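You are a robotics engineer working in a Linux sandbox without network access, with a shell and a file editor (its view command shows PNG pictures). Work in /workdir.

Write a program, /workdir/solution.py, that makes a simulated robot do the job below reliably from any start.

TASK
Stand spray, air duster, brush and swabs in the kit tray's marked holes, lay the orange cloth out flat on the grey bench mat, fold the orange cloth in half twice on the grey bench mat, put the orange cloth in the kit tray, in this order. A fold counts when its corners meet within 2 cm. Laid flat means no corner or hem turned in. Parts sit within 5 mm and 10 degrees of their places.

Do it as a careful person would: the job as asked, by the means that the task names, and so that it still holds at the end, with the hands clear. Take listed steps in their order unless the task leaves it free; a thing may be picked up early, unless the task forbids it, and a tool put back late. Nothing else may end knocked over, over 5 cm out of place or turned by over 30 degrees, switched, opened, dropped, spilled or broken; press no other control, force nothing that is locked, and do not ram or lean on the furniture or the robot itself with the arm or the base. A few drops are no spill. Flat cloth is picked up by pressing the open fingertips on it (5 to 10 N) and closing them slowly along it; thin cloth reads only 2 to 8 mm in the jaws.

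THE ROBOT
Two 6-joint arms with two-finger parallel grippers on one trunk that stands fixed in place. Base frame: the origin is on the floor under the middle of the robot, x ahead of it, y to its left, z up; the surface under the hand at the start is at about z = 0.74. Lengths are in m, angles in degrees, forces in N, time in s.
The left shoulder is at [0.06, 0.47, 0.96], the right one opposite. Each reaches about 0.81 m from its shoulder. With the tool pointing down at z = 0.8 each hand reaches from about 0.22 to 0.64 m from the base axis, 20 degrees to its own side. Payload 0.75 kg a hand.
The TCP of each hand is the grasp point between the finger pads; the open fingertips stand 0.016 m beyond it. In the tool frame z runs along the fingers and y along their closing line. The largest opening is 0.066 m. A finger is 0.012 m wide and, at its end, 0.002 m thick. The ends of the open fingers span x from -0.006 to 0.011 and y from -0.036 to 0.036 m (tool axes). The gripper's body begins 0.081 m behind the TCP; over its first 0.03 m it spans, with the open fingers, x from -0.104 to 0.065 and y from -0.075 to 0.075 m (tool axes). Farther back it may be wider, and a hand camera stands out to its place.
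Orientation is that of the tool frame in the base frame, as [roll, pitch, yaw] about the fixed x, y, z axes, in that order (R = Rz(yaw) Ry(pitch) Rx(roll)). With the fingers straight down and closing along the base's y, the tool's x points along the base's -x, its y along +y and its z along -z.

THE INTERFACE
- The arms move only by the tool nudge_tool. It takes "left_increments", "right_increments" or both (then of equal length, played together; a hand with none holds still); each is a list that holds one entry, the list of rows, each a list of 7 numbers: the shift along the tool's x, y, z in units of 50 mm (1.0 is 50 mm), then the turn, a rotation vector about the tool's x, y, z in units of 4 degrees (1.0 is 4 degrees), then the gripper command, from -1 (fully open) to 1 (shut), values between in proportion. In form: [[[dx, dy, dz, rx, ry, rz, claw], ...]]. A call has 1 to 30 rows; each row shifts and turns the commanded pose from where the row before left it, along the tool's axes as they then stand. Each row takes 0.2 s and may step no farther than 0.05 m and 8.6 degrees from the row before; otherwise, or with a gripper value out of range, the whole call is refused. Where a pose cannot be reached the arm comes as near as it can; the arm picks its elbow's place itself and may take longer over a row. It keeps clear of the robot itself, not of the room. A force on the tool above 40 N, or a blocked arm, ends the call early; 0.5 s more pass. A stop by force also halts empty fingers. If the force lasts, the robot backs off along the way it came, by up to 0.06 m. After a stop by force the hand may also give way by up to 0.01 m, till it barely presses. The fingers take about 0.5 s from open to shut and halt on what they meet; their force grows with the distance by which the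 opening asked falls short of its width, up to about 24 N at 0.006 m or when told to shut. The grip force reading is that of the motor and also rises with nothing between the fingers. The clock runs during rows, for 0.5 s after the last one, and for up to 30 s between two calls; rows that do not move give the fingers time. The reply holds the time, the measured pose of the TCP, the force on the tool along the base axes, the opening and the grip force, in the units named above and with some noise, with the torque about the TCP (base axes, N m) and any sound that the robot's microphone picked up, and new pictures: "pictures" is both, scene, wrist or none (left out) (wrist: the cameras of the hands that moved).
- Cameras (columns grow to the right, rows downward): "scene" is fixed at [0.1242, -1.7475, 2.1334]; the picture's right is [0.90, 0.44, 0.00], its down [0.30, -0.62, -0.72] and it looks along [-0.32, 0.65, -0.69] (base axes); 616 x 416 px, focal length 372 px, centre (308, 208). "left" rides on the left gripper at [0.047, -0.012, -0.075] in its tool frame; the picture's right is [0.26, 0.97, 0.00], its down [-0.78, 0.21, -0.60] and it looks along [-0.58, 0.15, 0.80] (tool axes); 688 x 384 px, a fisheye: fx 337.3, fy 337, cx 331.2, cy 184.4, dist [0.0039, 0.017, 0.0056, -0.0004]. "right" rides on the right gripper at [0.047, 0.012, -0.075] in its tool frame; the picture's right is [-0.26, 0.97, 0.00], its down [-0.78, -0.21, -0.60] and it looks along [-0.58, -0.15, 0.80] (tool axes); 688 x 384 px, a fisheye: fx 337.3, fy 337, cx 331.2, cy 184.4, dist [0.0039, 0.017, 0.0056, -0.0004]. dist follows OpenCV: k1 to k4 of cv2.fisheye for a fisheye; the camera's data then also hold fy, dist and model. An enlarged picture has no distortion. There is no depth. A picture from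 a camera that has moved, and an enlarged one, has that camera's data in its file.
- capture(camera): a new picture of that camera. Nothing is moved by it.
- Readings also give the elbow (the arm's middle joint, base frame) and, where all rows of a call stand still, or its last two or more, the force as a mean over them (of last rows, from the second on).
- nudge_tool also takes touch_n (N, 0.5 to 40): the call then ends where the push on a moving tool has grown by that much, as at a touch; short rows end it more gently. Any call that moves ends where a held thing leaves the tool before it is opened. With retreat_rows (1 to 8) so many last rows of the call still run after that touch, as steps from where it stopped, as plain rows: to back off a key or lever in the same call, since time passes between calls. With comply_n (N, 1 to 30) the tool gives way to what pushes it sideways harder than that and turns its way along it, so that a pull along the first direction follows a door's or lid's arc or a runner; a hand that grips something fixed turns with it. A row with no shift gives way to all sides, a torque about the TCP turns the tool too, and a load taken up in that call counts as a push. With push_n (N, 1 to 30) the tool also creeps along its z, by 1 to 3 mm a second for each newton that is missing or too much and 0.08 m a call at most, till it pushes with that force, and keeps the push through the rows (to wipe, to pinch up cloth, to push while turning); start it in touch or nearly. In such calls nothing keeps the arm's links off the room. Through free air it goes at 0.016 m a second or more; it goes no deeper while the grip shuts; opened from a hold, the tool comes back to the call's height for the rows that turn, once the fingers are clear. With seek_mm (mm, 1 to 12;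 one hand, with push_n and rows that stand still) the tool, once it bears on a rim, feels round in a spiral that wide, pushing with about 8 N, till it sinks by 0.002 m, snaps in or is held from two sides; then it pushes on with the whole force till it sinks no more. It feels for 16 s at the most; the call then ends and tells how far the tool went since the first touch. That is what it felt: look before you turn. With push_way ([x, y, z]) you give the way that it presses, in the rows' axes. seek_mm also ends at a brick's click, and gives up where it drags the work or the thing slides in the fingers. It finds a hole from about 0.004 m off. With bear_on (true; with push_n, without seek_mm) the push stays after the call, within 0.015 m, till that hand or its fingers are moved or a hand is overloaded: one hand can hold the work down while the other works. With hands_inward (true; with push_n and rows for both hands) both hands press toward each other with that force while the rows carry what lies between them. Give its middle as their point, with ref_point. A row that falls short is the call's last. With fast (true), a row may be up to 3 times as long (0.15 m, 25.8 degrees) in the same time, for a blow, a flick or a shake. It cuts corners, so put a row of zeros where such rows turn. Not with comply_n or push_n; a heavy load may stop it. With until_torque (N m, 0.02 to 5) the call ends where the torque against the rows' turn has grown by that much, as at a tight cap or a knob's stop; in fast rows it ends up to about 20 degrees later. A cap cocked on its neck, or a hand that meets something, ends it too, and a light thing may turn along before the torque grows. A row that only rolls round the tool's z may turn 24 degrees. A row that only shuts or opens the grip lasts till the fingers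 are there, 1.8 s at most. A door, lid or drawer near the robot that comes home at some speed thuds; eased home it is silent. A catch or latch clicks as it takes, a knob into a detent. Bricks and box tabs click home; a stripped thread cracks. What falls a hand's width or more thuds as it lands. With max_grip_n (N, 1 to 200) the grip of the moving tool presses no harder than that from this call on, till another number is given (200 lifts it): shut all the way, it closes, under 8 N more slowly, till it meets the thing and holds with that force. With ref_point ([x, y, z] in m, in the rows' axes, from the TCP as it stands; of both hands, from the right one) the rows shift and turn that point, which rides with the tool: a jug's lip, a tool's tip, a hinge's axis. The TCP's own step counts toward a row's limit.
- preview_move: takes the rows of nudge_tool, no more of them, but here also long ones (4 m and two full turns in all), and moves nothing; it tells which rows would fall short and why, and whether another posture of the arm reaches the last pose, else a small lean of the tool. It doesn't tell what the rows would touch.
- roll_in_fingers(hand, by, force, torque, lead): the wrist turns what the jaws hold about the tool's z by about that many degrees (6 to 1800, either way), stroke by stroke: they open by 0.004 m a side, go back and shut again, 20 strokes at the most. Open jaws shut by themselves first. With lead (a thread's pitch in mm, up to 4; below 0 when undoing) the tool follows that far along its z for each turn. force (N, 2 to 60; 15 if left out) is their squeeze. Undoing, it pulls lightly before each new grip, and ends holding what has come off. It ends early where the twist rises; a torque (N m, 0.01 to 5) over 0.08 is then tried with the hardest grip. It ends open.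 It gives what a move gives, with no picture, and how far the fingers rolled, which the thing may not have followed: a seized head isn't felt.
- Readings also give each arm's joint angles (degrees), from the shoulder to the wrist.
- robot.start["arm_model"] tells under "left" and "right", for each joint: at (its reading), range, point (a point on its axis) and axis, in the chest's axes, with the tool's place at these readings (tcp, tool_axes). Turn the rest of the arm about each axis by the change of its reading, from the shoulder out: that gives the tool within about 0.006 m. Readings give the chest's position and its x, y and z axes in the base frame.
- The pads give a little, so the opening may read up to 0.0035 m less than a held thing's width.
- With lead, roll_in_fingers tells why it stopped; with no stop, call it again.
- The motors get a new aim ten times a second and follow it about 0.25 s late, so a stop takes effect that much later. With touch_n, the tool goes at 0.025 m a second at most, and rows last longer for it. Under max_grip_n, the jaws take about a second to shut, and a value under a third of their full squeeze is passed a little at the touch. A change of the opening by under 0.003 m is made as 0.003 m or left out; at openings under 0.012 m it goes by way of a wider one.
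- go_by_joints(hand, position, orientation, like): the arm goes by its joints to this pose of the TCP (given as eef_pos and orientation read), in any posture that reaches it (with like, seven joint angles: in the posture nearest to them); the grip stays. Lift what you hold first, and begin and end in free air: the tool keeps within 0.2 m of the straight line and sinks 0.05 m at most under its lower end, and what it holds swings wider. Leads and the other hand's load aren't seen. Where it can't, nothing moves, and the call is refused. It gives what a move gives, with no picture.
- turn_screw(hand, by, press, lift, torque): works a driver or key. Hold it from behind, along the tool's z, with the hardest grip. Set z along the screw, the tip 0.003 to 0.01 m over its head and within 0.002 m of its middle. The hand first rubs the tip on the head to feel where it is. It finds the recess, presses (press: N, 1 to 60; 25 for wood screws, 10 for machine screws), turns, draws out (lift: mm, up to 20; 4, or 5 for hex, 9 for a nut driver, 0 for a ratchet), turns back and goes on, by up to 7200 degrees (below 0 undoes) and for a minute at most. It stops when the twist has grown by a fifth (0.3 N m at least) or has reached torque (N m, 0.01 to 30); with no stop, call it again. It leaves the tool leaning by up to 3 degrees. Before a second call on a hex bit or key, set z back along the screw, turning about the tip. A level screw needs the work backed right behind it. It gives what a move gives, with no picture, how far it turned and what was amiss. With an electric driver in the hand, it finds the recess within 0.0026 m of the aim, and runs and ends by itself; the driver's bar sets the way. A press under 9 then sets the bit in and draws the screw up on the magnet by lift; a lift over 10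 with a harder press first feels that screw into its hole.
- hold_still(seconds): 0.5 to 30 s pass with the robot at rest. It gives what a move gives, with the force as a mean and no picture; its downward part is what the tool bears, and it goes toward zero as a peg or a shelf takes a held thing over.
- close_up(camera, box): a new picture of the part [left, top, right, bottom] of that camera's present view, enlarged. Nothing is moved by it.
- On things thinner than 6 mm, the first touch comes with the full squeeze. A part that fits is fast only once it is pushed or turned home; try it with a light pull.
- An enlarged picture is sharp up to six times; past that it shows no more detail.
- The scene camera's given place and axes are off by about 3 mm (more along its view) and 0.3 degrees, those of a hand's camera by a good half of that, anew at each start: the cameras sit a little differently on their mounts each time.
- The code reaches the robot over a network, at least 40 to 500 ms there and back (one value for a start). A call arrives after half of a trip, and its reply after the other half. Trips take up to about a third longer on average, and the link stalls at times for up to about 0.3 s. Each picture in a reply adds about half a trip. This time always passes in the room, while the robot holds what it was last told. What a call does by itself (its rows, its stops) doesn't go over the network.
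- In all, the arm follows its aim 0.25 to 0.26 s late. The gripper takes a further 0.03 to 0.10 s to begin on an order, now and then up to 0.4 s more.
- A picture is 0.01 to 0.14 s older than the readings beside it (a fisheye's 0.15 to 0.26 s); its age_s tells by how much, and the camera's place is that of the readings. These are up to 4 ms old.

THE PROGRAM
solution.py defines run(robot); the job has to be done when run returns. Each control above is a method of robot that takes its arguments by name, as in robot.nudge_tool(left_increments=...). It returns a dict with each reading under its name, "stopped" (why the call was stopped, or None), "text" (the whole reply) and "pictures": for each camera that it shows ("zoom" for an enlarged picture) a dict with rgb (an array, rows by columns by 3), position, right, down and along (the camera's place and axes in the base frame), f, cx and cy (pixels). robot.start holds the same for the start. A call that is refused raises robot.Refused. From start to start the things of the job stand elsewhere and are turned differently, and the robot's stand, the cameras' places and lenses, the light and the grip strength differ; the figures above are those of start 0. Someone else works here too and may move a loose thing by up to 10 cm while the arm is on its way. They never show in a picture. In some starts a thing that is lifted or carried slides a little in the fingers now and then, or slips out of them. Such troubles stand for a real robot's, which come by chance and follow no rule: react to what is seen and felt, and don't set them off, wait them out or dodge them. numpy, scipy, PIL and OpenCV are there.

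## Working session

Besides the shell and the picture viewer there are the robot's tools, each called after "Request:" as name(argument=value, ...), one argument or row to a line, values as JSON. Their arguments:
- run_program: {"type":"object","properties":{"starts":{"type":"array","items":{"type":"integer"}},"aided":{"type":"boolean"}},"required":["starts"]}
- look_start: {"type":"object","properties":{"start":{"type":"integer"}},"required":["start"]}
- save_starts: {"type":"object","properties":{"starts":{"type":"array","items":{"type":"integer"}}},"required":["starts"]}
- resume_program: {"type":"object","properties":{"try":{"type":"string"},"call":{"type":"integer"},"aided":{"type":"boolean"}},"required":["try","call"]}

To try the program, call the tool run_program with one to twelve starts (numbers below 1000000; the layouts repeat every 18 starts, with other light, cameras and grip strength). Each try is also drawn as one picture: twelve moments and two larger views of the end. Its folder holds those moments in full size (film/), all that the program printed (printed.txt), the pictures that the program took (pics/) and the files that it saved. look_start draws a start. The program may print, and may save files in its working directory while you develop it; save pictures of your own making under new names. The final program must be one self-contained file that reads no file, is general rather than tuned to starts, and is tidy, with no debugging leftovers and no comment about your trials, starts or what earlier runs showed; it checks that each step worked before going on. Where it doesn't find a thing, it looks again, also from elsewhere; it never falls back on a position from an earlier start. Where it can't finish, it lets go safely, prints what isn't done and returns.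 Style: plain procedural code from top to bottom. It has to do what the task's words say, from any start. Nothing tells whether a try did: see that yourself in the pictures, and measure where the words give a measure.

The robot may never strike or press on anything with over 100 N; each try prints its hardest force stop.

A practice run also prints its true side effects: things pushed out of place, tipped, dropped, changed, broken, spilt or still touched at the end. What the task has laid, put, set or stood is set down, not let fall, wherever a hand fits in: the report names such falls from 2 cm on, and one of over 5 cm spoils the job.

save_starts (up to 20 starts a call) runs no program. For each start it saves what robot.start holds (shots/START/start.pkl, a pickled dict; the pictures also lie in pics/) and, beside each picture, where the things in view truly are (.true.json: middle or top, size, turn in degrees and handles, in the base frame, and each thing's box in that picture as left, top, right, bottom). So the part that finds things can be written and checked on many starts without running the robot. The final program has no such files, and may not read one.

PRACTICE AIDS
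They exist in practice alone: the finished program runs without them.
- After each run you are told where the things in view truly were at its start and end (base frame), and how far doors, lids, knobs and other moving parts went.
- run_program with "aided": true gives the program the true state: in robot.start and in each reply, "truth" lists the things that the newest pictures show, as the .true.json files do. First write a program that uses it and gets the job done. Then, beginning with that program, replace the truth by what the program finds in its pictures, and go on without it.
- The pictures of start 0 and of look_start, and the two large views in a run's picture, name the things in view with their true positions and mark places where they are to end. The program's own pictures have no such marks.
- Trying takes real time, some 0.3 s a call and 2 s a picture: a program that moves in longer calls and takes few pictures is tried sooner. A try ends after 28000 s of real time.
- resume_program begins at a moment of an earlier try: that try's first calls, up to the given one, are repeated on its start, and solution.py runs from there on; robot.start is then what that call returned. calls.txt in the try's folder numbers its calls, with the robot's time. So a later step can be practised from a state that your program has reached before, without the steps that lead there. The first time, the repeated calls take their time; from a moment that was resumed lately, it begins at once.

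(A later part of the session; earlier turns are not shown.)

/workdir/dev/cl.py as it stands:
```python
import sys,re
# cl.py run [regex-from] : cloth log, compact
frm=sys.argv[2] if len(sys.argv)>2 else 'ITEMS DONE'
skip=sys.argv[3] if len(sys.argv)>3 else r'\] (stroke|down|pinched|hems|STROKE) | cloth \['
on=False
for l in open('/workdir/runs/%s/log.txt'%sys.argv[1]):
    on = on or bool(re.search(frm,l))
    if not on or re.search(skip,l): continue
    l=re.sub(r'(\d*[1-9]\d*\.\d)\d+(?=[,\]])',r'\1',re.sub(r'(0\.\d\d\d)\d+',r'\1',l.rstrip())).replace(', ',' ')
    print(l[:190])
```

```bash
cd /workdir && cat dev/devtools.py; for s in 7 12; do python3 dev/cl.py 111_start$s "FOLDED1" | cut -c1-230 | head -60; done
```

```text
# ================================================================ DEV TOOLS
import os, pickle, time
np.set_printoptions(suppress=True, linewidth=200, precision=4)
DEV = Bag(cap=12, log=None, truth={}, calls=0, scene=None, looks=[], start=None)


def log(*items):
    if DEV.log is None:
        DEV.log = open('log.txt', 'w')
    now = getattr(world, 'reply', {}).get('time_s', 0)
    print('[%d %.0f]' % (DEV.calls, now), *[np.round(x, 4).tolist() if isinstance(x, np.ndarray) else round(float(x), 4) if isinstance(x, (float, np.floating)) else x for x in items], file=DEV.log, flush=True)


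class Spy:
    def __init__(self, robot):
        self.inner, self.start, self.Refused = robot, robot.start, robot.Refused
        self.note(robot.start)
        if 'truth' in robot.start and 'kit tray' not in DEV.truth:
            self.note(robot.capture(camera='scene'))
        DEV.start = int(os.getcwd().rsplit('start', 1)[1].split('_')[0]) if 'start' in os.getcwd() else -1
        DEV.scene = robot.start.get('pictures', {}).get('scene')
        if DEV.scene is None:
            DEV.scene = robot.capture(camera='scene')['pictures']['scene']

    def note(self, reply):
        for thing in reply.get('truth', []):
            DEV.truth['basin' if thing['name'] == 'kit tray' and 'top' in thing else thing['name']] = thing

    def __getattr__(self, name):
        def call(**kw):
            reply = getattr(self.inner, name)(**kw)
            DEV.calls += 1
            self.note(reply)
            if reply.get('stopped'):
                log('STOP', reply['stopped'])
            if name in ('nudge_tool', 'go_by_joints'):
                extra = [l for l in reply['text'].split('\n') if not l.startswith(('left_', 'right_', 'time_s', 'chest', 'stopped', 'truth', 'stops so far')) and 'joints allow' not in l]
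                if extra: log('TEXT', ' | '.join(extra)[:400])
            if name == 'close_up':
                picture = reply['pictures']['zoom']
                state = {k: getattr(world, k, None) for k in ('error', 'mat', 'tray', 'filled', 'cast', 'places', 'held')}
                os.makedirs('looks', exist_ok=True)
                with open('looks/%04d_%s.pkl' % (DEV.calls, kw['camera']), 'wb') as f:
                    pickle.dump(dict(camera=kw['camera'], picture={k: v for k, v in picture.items() if k != 'rgb'},
                                     png=cv2.imencode('.png', np.asarray(picture['rgb'])[..., ::-1], [cv2.IMWRITE_PNG_COMPRESSION, 1])[1],
                                     reply={k: v for k, v in world.reply.items() if k not in ('pictures', 'text', 'truth')},
                                     state=state, truth=dict(DEV.truth), tag=getattr(DEV, 'tag', '')), f)
            return reply
        return call


def gauge():
    if not hasattr(DEV, 'gauge') or getattr(DEV, 'offline', False):
        DEV.gauge = (world.tray[0], world.tray[1], world.mat[2]), at_height(DEV.truth['kit tray']['centre'], 0) - [0, 0.0012, 0]
    return DEV.gauge


def mine(points):
    """True base-frame points in my calibrated frame."""
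    return to_base(gauge()[0], np.asarray(points, float) - gauge()[1])


def theirs(points):
    return to_frame(gauge()[0], points) + gauge()[1]


def film(centre=(0.42, 0.0, 0.88), half=0.28, tag=''):
    s = DEV.scene
    d = np.array(centre) - s['position']; z = d @ s['along']
    u, v = s['cx'] + s['f'] * (d @ s['right']) / z, s['cy'] + s['f'] * (d @ s['down']) / z
    w = s['f'] * half / z
    DEV.tag = tag
    world.robot.close_up(camera='scene', box=[float(max(0, u - w * 1.48)), float(max(0, v - w)), float(min(616, u + w * 1.48)), float(min(416, v + w))])
    DEV.tag = ''
    t = DEV.truth.get('orange cloth')
    if t and world.tray is not None:
        log(tag, 'cloth', np.round(mine(t['own_corners']), 3), t['lies_open'], t['top_z'])


def cached_calibration():
    name = '/workdir/dev/cache/%d.pkl' % DEV.start
    if os.path.exists(name):
        world.error, world.mat, world.tray, world.cast = pickle.load(open(name, 'rb'))
        return None
    views = calibrate()
    log('calibrated', world.debug, world.mat, world.tray)
    pickle.dump((world.error, world.mat, world.tray, world.cast), open('cal.pkl', 'wb'))
    return views


def resumed(robot):
    begin(Spy(robot))
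    cached_calibration()
    for hand in HANDS:
        world.jaws[hand] = opening(hand) if opening(hand) > 0.012 else 0.0
        recommand(hand, *reading(hand))


def truth_now():
    t = DEV.truth.get('orange cloth')
    return (np.round(mine(t['own_corners']) * 1000).astype(int).tolist(), t['lies_open'], t['top_z']) if t else None


def report(shape):
    if shape is None: return log('REPORT none')
    q = four_corners(shape); t = DEV.truth.get('orange cloth'); mm = lambda v: np.round(np.asarray(v) * 1000).astype(int).tolist()
    log('SEEN cover %.2f' % shape.cover, 'mid', mm(shape.middle[:2]), 'sides', mm(q.sides), 'diag', mm(q.diagonals), 'bends', q.bends.round().astype(int), 'dent', mm(q.dent), 'bulge', mm(q.bulge), 'turn %.0f' % q.turned, '' if shape.whole else 'PART')
    if t:
        c = mine(t['own_corners'])
        log('  TRUE', t['lies_open'], 'top', t['top_z'], 'sides', mm(norm((c - np.roll(c, -1, 0))[:, :2])), 'diag', mm(norm((c[:2] - c[2:])[:, :2])), mm(c), 'SPREAD %d' % mm(norm(c[:, None, :2] - c[:, :2]).max()) if t['lies_open'] < 0.36 else '')


def stock():
    world.filled = set(ITEMS)
    world.places = {name: (hole_point(name, TRAY_FLOOR), UP) for name in ITEMS}


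def pat(tag=''):
    t = DEV.truth.get('orange cloth')
    if not t: return
    c = mine(t['own_corners']) * 1000
    if not hasattr(DEV, 'order'): DEV.order = list(range(4))
    c = c[DEV.order]
    m = c.mean(0)
    log('PAT', tag, 'K', m.round().astype(int).tolist(), 'x', (c - m)[:, 0].round().astype(int).tolist(), 'y', (c - m)[:, 1].round().astype(int).tolist(), 'z', (c[:, 2] - TABLE * 1000).round().astype(int).tolist(),
        'SPREAD %d' % norm(c[:, None, :2] - c[:, :2]).max(), t['lies_open'], t['top_z'], 'tips', [(tip(h) * 1000).round().astype(int).tolist() for h in HANDS])


def order_y():
    t = DEV.truth.get('orange cloth')
    if not t: return
    c = mine(t['own_corners']) * 1000
    o = np.argsort(c[:, 1]); right, left = o[:2], o[2:]
    if not getattr(DEV, 'keep_order', False):
        right, left = right[np.argsort(c[right, 2])], left[np.argsort(c[left, 2])]
        DEV.order = [right[0], right[1], left[1], left[0]]
    c = c[DEV.order]
    log('STRIP upper-lower right', (c[1] - c[0]).round().astype(int), 'left', (c[2] - c[3]).round().astype(int), 'ORDER', [int(i) for i in DEV.order])


def variant():
    name = '/workdir/dev/queue.txt'
    items = open(name).read().split('\n')
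    open(name, 'w').write('\n'.join(items[1:]))
    log('VARIANT', items[0])
    return eval(items[0])
[325 456] FOLDED1 True
[325 456] STRIP upper-lower right [1 0 6] left [1 2 6] ORDER [1 2 3 0]
[325 456] STRIP upper-lower right [1 0 6] left [1 2 6] ORDER [1 2 3 0]
[345 480] SEEN cover 0.50 mid [396 83] sides [148 318 141 313] diag [344 350] bends [78 73 72 85] dent 1 bulge 10 turn 0
[345 480]   TRUE 0.51 top 0.77 sides [317 3 318 2] diag [319 316] [[467 239 743] [465 -78 743] [467 -80 748] [469 238 748]]
[345 480] STRIP upper-lower right [2 -2 5] left [2 -1 5] ORDER [1 2 3 0]
[345 480] ends [0.399 0.243 0.74] [0.394 -0.076 0.74]
[353 494] scoop 8.6 lower tip [0.7 5.6 2.1]
[354 495] scoop 11.0 lower tip [0.3 -4.3 2.3]
[355 497] scoop 6.8 lower tip [-1.7 -21.9 2.1]
[356 498] scoop 8.7 lower tip [-4.4 -29.2 2.3]
[357 500] scooped 0.007 [-4.0 -35.2 5.5]
[357 500] PAT scooped K [461 79 746] x [4 6 -2 -7] y [-157 -159 158 158] z [3 8 12 3] SPREAD 317 0.49 0.775 tips [[395 208 746] [390 -217 953]]
[359 502] PAT steer K [459 77 756] x [7 9 -3 -13] y [-155 -157 156 156] z [3 8 34 21] SPREAD 313 0.48 0.803 tips [[396 200 778] [390 -217 953]]
[361 504] PAT steer K [451 65 775] x [14 16 -7 -23] y [-143 -145 145 144] z [3 8 73 56] SPREAD 292 0.44 0.841 tips [[396 165 814] [390 -217 953]]
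[364 508] PAT steer K [455 24 790] x [10 12 -2 -19] y [-102 -104 99 106] z [3 8 104 83] SPREAD 212 0.33 0.863 tips [[393 88 835] [390 -217 952]]
[365 508] flap [28.0 28.0 28.0 28.0 28.0 28.0 30.0 30.0 30.0 30.0 30.0 29.0]
[368 511] PAT steer K [457 -8 782] x [8 10 -1 -18] y [-70 -72 65 76] z [3 8 88 67] SPREAD 150 0.29 0.843 tips [[393 27 815] [390 -217 952]]
[370 513] PAT steer K [458 -46 769] x [7 9 2 -18] y [-32 -34 4 63] z [3 8 73 33] SPREAD 100 0.26 0.813 tips [[392 -21 784] [390 -217 952]]
[371 514] PAT steer K [459 -59 766] x [6 8 -3 -12] y [-19 -21 -11 52] z [3 8 57 36] SPREAD 75 0.25 0.797 tips [[393 -42 766] [390 -217 952]]
[373 521] PAT opened K [463 -74 768] x [3 5 -2 -5] y [-4 -6 -1 12] z [3 8 53 50] SPREAD 20 0.25 0.794 tips [[394 -43 766] [390 -217 952]]
[374 523] PAT off K [464 -82 754] x [1 4 0 -5] y [4 2 -10 3] z [3 8 20 25] SPREAD 14 0.27 0.773 tips [[390 -76 795] [390 -217 952]]
[377 529] PAT steer K [464 -82 754] x [1 4 0 -5] y [4 2 -10 3] z [3 8 20 25] SPREAD 14 0.27 0.773 tips [[351 -12 765] [390 -217 952]]
[381 533] PAT steer K [464 -82 754] x [1 4 0 -5] y [4 2 -10 3] z [3 8 20 25] SPREAD 14 0.27 0.773 tips [[350 -74 769] [390 -217 952]]
[384 538] SEEN cover 0.27 mid [396 -5] sides [159 159 159 147] diag [222 219] bends [79 81 72 61] dent 2 bulge 8 turn -3
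[384 538]   TRUE 0.27 top 0.773 sides [6 4 13 14] diag [9 14] [[459 -79 765] [465 -78 743] [468 -80 748] [464 -92 760]] SPREAD 14
[384 538] PAT mat K [464 -82 754] x [1 4 0 -5] y [4 2 -10 3] z [3 8 20 25] SPREAD 14 0.27 0.773 tips [[370 97 974] [372 -96 985]]
[385 538] FOLDED2 True True
[397 556] scoop 4.0 lower tip [5.5 8.1 -1.8]
[398 559] scoop 9.7 lower tip [10.0 18.0 -2.1]
[399 562] scoop 6.8 lower tip [10.1 30.8 -1.9]
[400 565] scoop 3.4 lower tip [10.5 43.0 -1.4]
[401 566] scooped 0.013 [11.3 52.4 5.6]
[401 566] PAT scooped K [456 -68 765] x [1 4 -1 -3] y [-2 -9 -15 27] z [3 16 25 57] SPREAD 42 0.24 0.797 tips [[320 298 1022] [418 -37 746]]
[403 569] PAT steer K [461 -94 773] x [3 2 -3 -3] y [4 -10 -16 23] z [9 24 33 65] SPREAD 38 0.24 0.805 tips [[320 298 1022] [420 -66 756]]
[407 574] PAT steer K [473 -185 836] x [2 0 -4 1] y [-1 -11 -13 24] z [72 88 96 129] SPREAD 38 0.2 0.869 tips [[319 299 1022] [439 -149 821]]
[411 578] PAT steer K [464 -266 848] x [2 3 -2 -4] y [0 -9 -15 23] z [82 102 109 137] SPREAD 38 0.19 0.877 tips [[319 299 1022] [423 -240 829]]
[414 582] PAT steer K [466 -331 836] x [-1 5 0 -5] y [-4 -6 -13 22] z [70 92 98 124] SPREAD 35 0.2 0.864 tips [[319 299 1022] [422 -309 818]]
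[416 584] PAT steer K [474 -356 813] x [1 4 0 -6] y [-1 -8 -15 23] z [45 68 77 101] SPREAD 37 0.22 0.841 tips [[319 299 1022] [430 -335 795]]
[418 586] PAT steer K [473 -356 785] x [2 6 1 -8] y [-6 -8 -14 27] z [18 41 50 72] SPREAD 40 0.23 0.812 tips [[319 299 1022] [431 -335 763]]
[420 589] PAT opened K [475 -368 780] x [1 0 -3 1] y [2 -9 -12 19] z [10 35 49 67] SPREAD 31 0.23 0.807 tips [[319 299 1022] [431 -334 762]]
[421 591] PAT off K [477 -375 772] x [2 -1 0 -1] y [9 -13 -8 11] z [7 7 57 55] SPREAD 24 0.25 0.805 tips [[319 299 1022] [428 -357 802]]
[424 594] SEEN cover 0.28 mid [414 -303] sides [145 177 159 150] diag [222 223] bends [73 62 67 64] dent 3 bulge 9 turn 0
[424 594]   TRUE 0.26 top 0.781 sides [14 22 9 17] diag [8 31] [[476 -380 767] [480 -366 747] [476 -388 747] [476 -397 754]] SPREAD 31
[424 594] PAT end K [477 -383 754] x [2 -1 -1 -1] y [17 -5 -14 3] z [7 7 14 27] SPREAD 31 0.26 0.781 tips [[319 299 1022] [354 -329 1035]]
[424 594] END
[292 441] FOLDED1 True
[292 441] STRIP upper-lower right [1 4 6] left [3 4 5] ORDER [1 2 3 0]
[292 441] STRIP upper-lower right [1 4 6] left [3 4 5] ORDER [1 2 3 0]
[310 465] SEEN cover 0.52 mid [391 55] sides [153 317 152 317] diag [347 357] bends [66 70 71 78] dent 1 bulge 5 turn -1
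[310 465]   TRUE 0.51 top 0.755 sides [317 2 316 4] diag [315 318] [[465 209 743] [462 -108 743] [463 -106 749] [469 210 749]]
[310 465] STRIP upper-lower right [1 2 6] left [4 1 6] ORDER [1 2 3 0]
[310 465] ends [0.391 0.215 0.74] [0.388 -0.106 0.74]
[320 480] scoop 10.5 lower tip [-1.4 5.7 0.9]
[321 480] STOP stopped in row 3 (left hand): the force on the tool passed its limit at 40 N (the readings are from after the stop); the commanded pose is now the measured one
[321 482] scoop 3.4 lower tip [-0.4 -0.6 0.9]
[322 483] scoop 2.4 lower tip [0.8 -15.2 2.3]
[325 486] scoop 8.9 lower tip [0.7 -22.3 1.0]
[326 488] scooped 0.004 [5.2 -30.6 6.8]
[326 488] PAT scooped K [463 51 746] x [0 1 2 -2] y [-159 -156 158 157] z [3 9 8 3] SPREAD 316 0.49 0.769 tips [[397 185 747] [389 -246 954]]
[328 490] PAT steer K [461 48 757] x [2 3 0 -4] y [-155 -153 154 154] z [3 9 31 26] SPREAD 310 0.47 0.792 tips [[392 170 774] [389 -246 954]]
[330 492] PAT steer K [464 26 781] x [-1 0 8 -6] y [-134 -132 120 145] z [3 9 83 69] SPREAD 279 0.42 0.832 tips [[396 134 814] [389 -246 954]]
[333 496] PAT steer K [466 -25 790] x [-4 -3 5 1] y [-83 -81 72 92] z [3 9 99 89] SPREAD 174 0.35 0.858 tips [[397 60 834] [389 -246 954]]
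[334 496] flap [13.0 13.0 12.0 12.0 12.0 12.0 14.0 15.0 17.0 19.0 21.0 22.0]
[337 500] PAT steer K [465 -65 779] x [-2 -1 4 0] y [-43 -41 32 51] z [3 9 77 68] SPREAD 94 0.3 0.844 tips [[395 -16 815] [389 -246 954]]
[339 502] PAT steer K [465 -89 767] x [-2 -1 5 -1] y [-18 -16 11 24] z [3 9 50 45] SPREAD 42 0.27 0.812 tips [[396 -63 786] [389 -246 954]]
[340 503] PAT steer K [465 -98 759] x [-2 -1 4 -1] y [-9 -8 2 16] z [3 9 32 32] SPREAD 25 0.27 0.786 tips [[396 -83 765] [389 -246 954]]
[342 510] PAT opened K [466 -100 754] x [-3 -2 6 0] y [-8 -7 -1 15] z [3 9 18 24] SPREAD 23 0.27 0.769 tips [[396 -86 765] [389 -246 954]]
[343 512] PAT off K [466 -100 753] x [-3 -2 6 0] y [-8 -7 -1 15] z [3 9 16 23] SPREAD 23 0.27 0.768 tips [[392 -106 795] [389 -246 954]]
[346 519] PAT steer K [466 -100 753] x [-3 -2 6 0] y [-8 -7 -1 15] z [3 9 16 23] SPREAD 23 0.27 0.768 tips [[354 -41 765] [389 -246 954]]
[349 522] PAT steer K [468 -102 753] x [-5 -4 8 2] y [-6 -5 -1 12] z [3 9 16 24] SPREAD 19 0.27 0.772 tips [[348 -106 764] [389 -246 954]]
[352 528] SEEN cover 0.27 mid [393 -30] sides [154 153 157 154] diag [221 217] bends [57 69 66 64] dent 2 bulge 11 turn 1
[352 528]   TRUE 0.27 top 0.772 sides [20 1 13 14] diag [18 14] [[470 -90 764] [462 -108 743] [463 -107 749] [475 -103 756]] SPREAD 20
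[352 528] PAT mat K [468 -102 753] x [-5 -4 8 2] y [-6 -5 -1 12] z [3 9 16 24] SPREAD 19 0.27 0.772 tips [[376 70 972] [376 -125 986]]
[353 528] FOLDED2 True True
[366 547] scoop 11.5 lower tip [11.9 3.0 -0.5]
[367 551] scoop 7.6 lower tip [15.2 15.1 -0.5]
[368 554] scoop 6.6 lower tip [11.1 31.2 -0.5]
[369 558] scoop 7.0 lower tip [9.5 43.6 -0.3]
[370 560] scooped 0.012 [7.6 54.6 7.7]
[370 560] PAT scooped K [456 -76 769] x [-5 -6 9 2] y [0 -8 -5 14] z [4 14 48 50] SPREAD 23 0.24 0.79 tips [[318 300 1022] [423 -57 748]]
[372 562] PAT steer K [450 -108 782] x [-5 -5 9 1] y [-1 -8 -5 13] z [17 27 61 63] SPREAD 21 0.24 0.803 tips [[318 300 1022] [417 -89 760]]
[378 569] PAT steer K [421 -267 842] x [-6 -8 8 6] y [0 -6 -6 12] z [76 87 121 122] SPREAD 22 0.19 0.862 tips [[318 300 1022] [394 -240 820]]
[382 573] PAT steer K [409 -351 851] x [-5 -6 10 2] y [0 -7 -5 13] z [85 96 131 132] SPREAD 21 0.19 0.872 tips [[318 300 1022] [377 -330 830]]
[385 577] PAT steer K [413 -418 840] x [-5 -6 10 2] y [-2 -8 -4 13] z [75 85 121 121] SPREAD 22 0.2 0.861 tips [[318 301 1022] [379 -400 820]]
[387 579] PAT steer K [418 -444 817] x [-5 -6 10 1] y [-3 -9 -3 14] z [51 62 97 97] SPREAD 24 0.21 0.837 tips [[318 301 1022] [384 -427 795]]
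[389 582] PAT steer K [422 -442 788] x [-3 -4 10 -2] y [-4 -10 -2 15] z [22 33 69 69] SPREAD 25 0.22 0.809 tips [[318 301 1022] [389 -426 764]]
[391 589] PAT opened K [422 -448 783] x [-7 -8 9 5] y [-5 -7 -8 21] z [22 31 57 62] SPREAD 30 0.23 0.802 tips [[318 301 1022] [387 -423 763]]
[392 591] PAT off K [420 -466 828] x [-3 -6 4 6] y [-2 -9 -4 15] z [69 81 103 101] SPREAD 26 0.22 0.843 tips [[318 301 1022] [387 -445 805]]
[395 594] SEEN cover 0.27 mid [366 -407] sides [151 159 156 152] diag [204 232] bends [63 85 54 63] dent 3 bulge 10 turn -4
[395 594]   TRUE 0.25 top 0.782 sides [24 6 12 18] diag [27 13] [[435 -478 769] [416 -493 747] [418 -499 771] [429 -495 774]] SPREAD 27
[395 594] PAT end K [424 -491 765] x [-8 -6 5 10] y [-2 -8 -4 13] z [7 31 34 29] SPREAD 27 0.25 0.782 tips [[318 301 1022] [302 -408 1037]]
[395 594] END
```

```bash
cd /workdir && python3 dev/cl.py 093_start1 | cut -c1-230 | head -50; ls runs/111_start7; tail -30 runs/111_start7/printed.txt | cut -c1-400
```

```text
cal.pkl
calls.txt
film
film.png
log.txt
looks
pics
printed.txt
solution.py
```

```bash
cd /workdir && cat dev/cl.py; for r in 093_start1 092_start1 111_start7 111_start12; do echo == $r; grep -n "STRIP\|stroke" runs/$r/log.txt | tail -12 | cut -c1-220; done
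```

```text
import sys,re
# cl.py run [regex-from] : cloth log, compact
frm=sys.argv[2] if len(sys.argv)>2 else 'ITEMS DONE'
skip=sys.argv[3] if len(sys.argv)>3 else r'\] (stroke|down|pinched|hems|STROKE) | cloth \['
on=False
for l in open('/workdir/runs/%s/log.txt'%sys.argv[1]):
    on = on or bool(re.search(frm,l))
    if not on or re.search(skip,l): continue
    l=re.sub(r'(\d*[1-9]\d*\.\d)\d+(?=[,\]])',r'\1',re.sub(r'(0\.\d\d\d)\d+',r'\1',l.rstrip())).replace(', ',' ')
    print(l[:190])
== 093_start1
5:[5 455] STRIP upper-lower right [0, -1, 6] left [1, -1, 5] ORDER [1, 2, 3, 0]
6:[8 463] stroke [([3.4, -5.7], 744.9, 5.3)] ([[468, 236, 743], [469, -79, 743], [469, -80, 748], [469, 235, 748]], 0.51, 0.768)
7:[9 463] stroke [([2.8, -5.7], 744.2, 8.6)] ([[468, 236, 743], [469, -79, 743], [469, -79, 749], [469, 235, 748]], 0.51, 0.77)
8:[10 464] stroke [([3.5, -5.0], 744.9, 4.8)] ([[468, 236, 743], [469, -79, 743], [469, -80, 749], [469, 235, 748]], 0.51, 0.769)
9:[11 465] stroke [([3.7, -0.9], 744.7, 5.3)] ([[468, 235, 743], [469, -79, 743], [468, -83, 748], [469, 234, 748]], 0.5, 0.769)
10:[12 466] stroke [([3.6, -0.8], 744.8, 5.5)] ([[468, 235, 743], [469, -79, 743], [468, -83, 748], [469, 234, 748]], 0.5, 0.769)
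11:[13 467] stroke [([2.9, 0.9], 744.8, 4.0)] ([[468, 235, 743], [469, -79, 743], [468, -85, 748], [469, 232, 748]], 0.5, 0.77)
14:[17 473] STRIP upper-lower right [-3, -11, 3] left [3, -9, 5] ORDER [1, 2, 3, 0]
== 092_start1
5:[5 455] STRIP upper-lower right [0, -1, 6] left [1, -1, 5] ORDER [1, 2, 3, 0]
6:[8 463] stroke [([3.1, -2.2], 745.7, 4.7)] ([[468, 236, 743], [469, -79, 743], [469, -80, 748], [469, 235, 748]], 0.51, 0.767)
7:[9 463] stroke [([2.9, -2.2], 745.7, 5.0)] ([[468, 236, 743], [469, -79, 743], [469, -80, 748], [469, 235, 748]], 0.51, 0.768)
8:[10 464] stroke [([2.8, -2.3], 745.0, 6.0)] ([[468, 236, 743], [469, -79, 743], [469, -80, 748], [469, 235, 748]], 0.51, 0.769)
9:[11 465] stroke [([2.7, -2.2], 745.1, 5.0)] ([[468, 236, 743], [469, -79, 743], [469, -80, 748], [469, 235, 748]], 0.51, 0.769)
10:[12 466] stroke [([2.6, -2.0], 744.9, 5.7)] ([[468, 236, 743], [469, -79, 743], [469, -80, 748], [469, 235, 748]], 0.51, 0.769)
11:[13 467] stroke [([2.9, -1.9], 744.4, 7.1)] ([[468, 236, 743], [469, -79, 743], [469, -80, 748], [469, 235, 748]], 0.51, 0.769)
12:[14 468] stroke [([2.8, -1.5], 744.6, 6.5)] ([[468, 236, 743], [469, -79, 743], [469, -80, 748], [469, 235, 748]], 0.51, 0.769)
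13:[15 468] stroke [([2.8, -0.5], 744.9, 5.0)] ([[468, 236, 743], [469, -79, 743], [469, -80, 748], [469, 235, 748]], 0.51, 0.769)
14:[16 469] stroke [([2.4, -0.1], 744.9, 4.9)] ([[468, 236, 743], [469, -79, 743], [469, -81, 748], [469, 235, 748]], 0.51, 0.769)
17:[20 475] STRIP upper-lower right [-3, -8, 4] left [2, -5, 5] ORDER [1, 2, 3, 0]
== 111_start7
105:[288 394] stroke [([-62.6, 13.6], 745.5, 5.2), ([-68.5, -9.4], 741.6, 3.6)] 
106:[289 396] stroke [([-36.0, 4.0], 744.8, 6.4), ([-45.6, 0.7], 740.8, 6.3)] 
107:[290 398] stroke [([-0.3, 0.0], 744.9, 6.2), ([-7.1, 1.2], 740.9, 6.3)] 
108:[291 398] stroke [([-0.0, 0.0], 744.9, 7.9), ([1.1, 1.1], 740.9, 6.1)] 
124:[325 456] STRIP upper-lower right [1, 0, 6] left [1, 2, 6] ORDER [1, 2, 3, 0]
125:[325 456] STRIP upper-lower right [1, 0, 6] left [1, 2, 6] ORDER [1, 2, 3, 0]
126:[337 471] stroke [([-0.3, -8.2], 744.8, 3.5)] ([[466, 242, 743], [468, -75, 743], [469, -75, 751], [467, 244, 749]], 0.52, 0.769)
127:[338 472] stroke [([0.1, -7.6], 743.8, 6.3)] ([[466, 242, 743], [468, -75, 743], [469, -75, 750], [467, 244, 749]], 0.52, 0.769)
128:[339 473] stroke [([2.0, -4.2], 744.2, 5.1)] ([[466, 241, 743], [466, -76, 743], [467, -77, 750], [468, 241, 749]], 0.51, 0.77)
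129:[340 474] stroke [([2.9, -1.3], 744.1, 4.2)] ([[467, 239, 743], [466, -78, 743], [467, -78, 750], [468, 239, 749]], 0.51, 0.77)
130:[341 475] stroke [([3.2, -0.3], 744.1, 4.7)] ([[467, 239, 743], [466, -78, 743], [467, -78, 750], [468, 239, 749]], 0.51, 0.77)
133:[345 480] STRIP upper-lower right [2, -2, 5] left [2, -1, 5] ORDER [1, 2, 3, 0]
== 111_start12
93:[255 375] stroke [([-76.1, 2.6], 744.9, 5.3), ([-82.7, -11.0], 743.2, 4.9)] 
94:[256 377] stroke [([-54.0, -2.6], 744.6, 7.2), ([-59.9, -4.1], 742.5, 6.2)] 
95:[257 378] stroke [([-12.7, -0.9], 744.7, 6.3), ([-19.4, -2.4], 742.4, 6.0)] 
96:[258 380] stroke [([0.5, 0.4], 744.8, 6.1), ([2.4, -1.0], 742.4, 6.1)] 
111:[292 441] STRIP upper-lower right [1, 4, 6] left [3, 4, 5] ORDER [1, 2, 3, 0]
112:[292 441] STRIP upper-lower right [1, 4, 6] left [3, 4, 5] ORDER [1, 2, 3, 0]
113:[302 455] stroke [([-1.1, -7.1], 747.0, 4.7)] ([[465, 209, 743], [465, -106, 743], [466, -101, 752], [468, 213, 748]], 0.51, 0.754)
114:[303 456] stroke [([-1.0, -6.6], 745.7, 5.7)] ([[465, 209, 743], [465, -106, 743], [467, -100, 755], [468, 213, 748]], 0.51, 0.755)
115:[304 457] stroke [([1.7, -2.7], 745.7, 4.2)] ([[465, 209, 743], [463, -107, 743], [465, -102, 754], [468, 212, 748]], 0.51, 0.754)
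116:[305 458] stroke [([2.8, -1.0], 745.4, 4.8)] ([[465, 209, 743], [463, -107, 743], [464, -104, 752], [468, 212, 748]], 0.51, 0.753)
117:[306 459] stroke [([3.0, -0.5], 745.4, 5.6)] ([[465, 209, 743], [463, -107, 743], [464, -104, 751], [468, 212, 748]], 0.51, 0.753)
120:[310 465] STRIP upper-lower right [1, 2, 6] left [4, 1, 6] ORDER [1, 2, 3, 0]
```

```bash
cd /workdir && cat dev/src/p45_room.py; sed -n 1,80p dev/src/p35_survey.py
```

```text
# ---------------------------------------------------------------- what is in the way

HEAP_CELL = 0.005


def box_points(xs, ys, zs):
    return np.array(list(product(*(np.linspace(low, high, int((high - low) / 0.016) + 2) for low, high in (xs, ys, zs)))))


HAND_POINTS = np.vstack([box_points((-0.03, 0.03), (-0.075, 0.075), (-0.09, -0.076)),
                         box_points((0.043, 0.068), (-0.025, 0.025), (-0.085, -0.072)),
                         box_points((-0.117, -0.06), (-0.025, 0.025), (-0.11, -0.097))])
FINGER_POINTS = np.array([FINGER[corner] + share * (FINGER[corner + 4] - FINGER[corner])
                          for corner in range(4) for share in np.linspace(0, 1, 7)])


def hand_points(width):
    fingers = FINGER_POINTS + [0, width / 2, 0]
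    return np.vstack([fingers, fingers * [1, -1, 1], HAND_POINTS])


def item_points(name, place):
    """Points round an item's foot and its middle."""
    foot, axis = place
    first = unit(np.cross(axis, (0.6, 0.8, 0.01)))
    ring = np.array([turn(axis * angle) @ first for angle in np.arange(8) * np.pi / 4]) * ITEMS[name].radius
    return np.vstack([foot + ring + height * axis for height in (0, 0.025, 0.05)])


def cloth_votes(views, points):
    """The share of the views that show the cloth's colour at each point, of those that see it, and how many do."""
    seen = orange = 0.0
    for view in views:
        pixels = project(view, points)
        clear = sample(view.clear, pixels) > 0.99
        seen, orange = seen + clear, orange + (clear & (sample(tint(view, "cloth"), pixels) > 1))
    return orange / np.maximum(seen, 1), seen


def map_heap(views):
    """Notes, level by level, how far each place on the mat is from the cloth."""
    reach = np.add(MAT_HALF, 0.1)
    world.heap, filled = [], True
    for height in (0.004, 0.018, 0.032, 0.046):
        grid = to_base(world.mat, level_grid(-reach, reach, TABLE + height, HEAP_CELL))
        filled = cv2.morphologyEx((filled & (cloth_votes(views, grid)[0] > 0.55)).astype(np.uint8),
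                                  cv2.MORPH_OPEN, np.ones((2, 2))) > 0
        distances = cv2.distanceTransform((~filled).astype(np.uint8), cv2.DIST_L2, 3) * HEAP_CELL
        world.heap.append((TABLE + height + 0.016, np.minimum(distances, 1)))


def box_distance(points, low, high):
    return norm(np.maximum(np.maximum(np.subtract(low, points), points - high), 0))


def cloth_distance(points):
    cells = (to_frame(world.mat, points)[..., :2] + np.add(MAT_HALF, 0.1)) / HEAP_CELL
    distance = np.ones(points.shape[:-1])
    for top, distances in world.heap:
        rows, columns = (np.clip(np.round(cells[..., k]).astype(int), 0, distances.shape[k] - 1) for k in (0, 1))
        distance = np.minimum(distance, np.hypot(distances[rows, columns], np.maximum(points[..., 2] - top, 0)))
    return distance


def basin_depth(points):
    """How far inside the walls of the tray's basin each point is, seen from above; below 0 it is outside."""
    return (BASIN_HALF - abs(to_frame(world.tray, points)[..., :2] - (BASIN_X, 0))).min(-1)


def room(points, skip=None, cloth=True):
    """How far each point is from the robot's platform, the wall, the tray, the cloth and the items."""
    points = np.asarray(points, float)
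    tray = box_distance(to_frame(world.tray, points), (*np.negative(TRAY_HALF), 0), (*TRAY_HALF, RACK_TOP))
    distances = [box_distance(points, (-1, -1, PLATFORM_Z[0]), (PLATFORM_FRONT, 1, PLATFORM_Z[1])),
                 MAT_HALF[0] - to_frame(world.mat, points)[..., 0], np.hypot(tray, np.maximum(basin_depth(points), 0))]
    if cloth:
        distances.append(cloth_distance(points))
    for name, (foot, axis) in world.places.items():
        if name != skip:
            item = ITEMS[name]
            along = (points - foot) @ axis
            sideways = norm(points - foot - along[..., None] * axis)
            distances += [np.hypot(np.maximum(sideways - radius, 0), np.maximum(np.maximum(along - top, -along), 0))
                          for radius, top in ((max(item.radius, item.cap), item.height - 0.018), (item.cap, item.height))]
    return np.min(distances, 0)


def swept(points, poses):
    """Points given in the tool's axes, at each of the poses."""
    return np.array([position + points @ axes.T for position, axes in poses])


def route_margin(hand, path, points, skip):
    """By how much a path keeps clear of things and within reach; below 0 it falls short of what is wanted."""
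    poses = [path[0]]
    for first, second in zip(path, path[1:]):
        swing = norm(tool_angles(hand, first[1]) - tool_angles(hand, second[1]))
        count = int(norm(second[0] - first[0]) / 0.015 + swing / 8) + 1
        poses += between(hand, first, second, np.arange(1, count + 1) / count)
    cloud = swept(points, poses)
    gaps = np.minimum(room(cloud, skip), cloud[..., 2] - TABLE).min(1)
    places = np.array([position for position, _ in poses])
    wanted = np.min([gaps[end] - 0.002 + 0.15 * norm((places - places[end])[:, :2]) for end in (0, -1)], 0)
    reach = np.array([ease(hand, *each) for each in poses[::2] + poses[-1:]])
    return min((gaps - np.minimum(wanted, 0.022)).min(), 0.002 * (reach.min() - min(reach[0], reach[-1], 2)))


def route(hand, start, goal, points, skip=None):
    """A way from one pose to another over whatever is between, no higher than it has to be, and its margin."""
    def over(end, level, inward):
        return at_height(end[0] + inward * unit(at_height(SHOULDER[hand] - end[0], 0)), max(end[0][2], level)), end[1]

    best = -np.inf, [goal]
    for first, last in ((0, 0), (0.05, 0), (0, 0.05), (0.05, 0.05), (0.12, 0.12)):
        for level in np.arange(min(start[0][2], goal[0][2]), max(start[0][2], goal[0][2], 1.0), 0.025):
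            path = [over(start, start[0][2] + 0.03, 0)] * (first > 0) + [over(start, level, first), over(goal, level, last)]
            path += [over(goal, goal[0][2] + 0.03, 0)] * (last > 0) + [goal]
            margin = route_margin(hand, [start] + path, points, skip)
            if margin >= 0:
                return margin, path
            best = max(best, (margin, path), key=lambda option: option[0])
    return best


def travel(hand, goal, points=None, skip=None, step=0.035, rest=0):
    """Takes a hand to a pose by a clear way. Returns why it stopped, or None."""
    margin, path = route(hand, pose(hand), goal, hand_points(world.jaws[hand]) if points is None else points, skip)
    log("route", margin, len(path)) if margin < 0 else 0  #DEV
    path = [way for before, way in zip([pose(hand)] + path, path) if way is goal or norm(way[0] - before[0]) > 1e-4]
    return move({hand: path}, step, rest)


def park(*hands):
    """Takes empty hands up and aside."""
    paths = {}
    for hand in hands:
        position, axes = pose(hand)
        paths[hand] = [(at_height(position, max(position[2], 0.93)), axes), mirrored(hand, 0.32, 0.30, 1.04, -35, 12, 0)]
    move(paths, 0.045, rest=1)


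def make_way(hand):
    """Has the other hand out of this one's way."""
    if pose(OTHER[hand])[0][1] * SIDE[OTHER[hand]] < 0.28:
        park(OTHER[hand])


# Poses of the left hand for the first look round (x, y, z, yaw, pitch, roll); the right one mirrors them.
SURVEY = [(0.33, 0.14, 1.06, 0, 15, 0), (0.31, 0.15, 0.98, -38, 0, -15), (0.36, 0.30, 1.05, -45, 20, 10),
          (0.50, 0.29, 0.98, -10, 10, -20), (0.45, 0.22, 1.02, 40, 22, 10), (0.34, 0.28, 0.97, 35, -10, -10),
          (0.42, 0.20, 0.96, 5, -10, 16)]
SECOND_SURVEY = [(0.53, 0.24, 1.05, 15, 28, -10), (0.36, 0.36, 1.06, 25, 10, 15), (0.30, 0.22, 1.06, -20, -15, 0),
                 (0.42, 0.15, 1.0, -55, 10, -8)]


def mirrored(hand, x, y, z, yaw, pitch, roll):
    return np.array([x, y * SIDE[hand], z]), tool(yaw * SIDE[hand], pitch, roll * SIDE[hand])


def begin(robot):
    world.robot, world.reply = robot, robot.start
    world.error = {hand: np.zeros(17) for hand in HANDS}
    world.command = {hand: reading(hand) for hand in HANDS}
    world.jaws = {hand: OPEN for hand in HANDS}
    world.mat = world.tray = None
    world.filled, world.places, world.held, world.heap, world.done = set(), {}, {}, [], 0


def calibrate():
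    """Looks round with both hands until the mat, the tray and the arms' errors are known."""
    views = []
    for poses in (SURVEY, SECOND_SURVEY):
        for place in poses:
            move({hand: [mirrored(hand, *place)] for hand in HANDS}, rest=1)
            views += [look(hand) for hand in HANDS]
        if fit_calibration(views):
            return views
        world.error = {hand: np.zeros(17) for hand in HANDS}
    raise Failed("the mat and the kit tray were not found")
```

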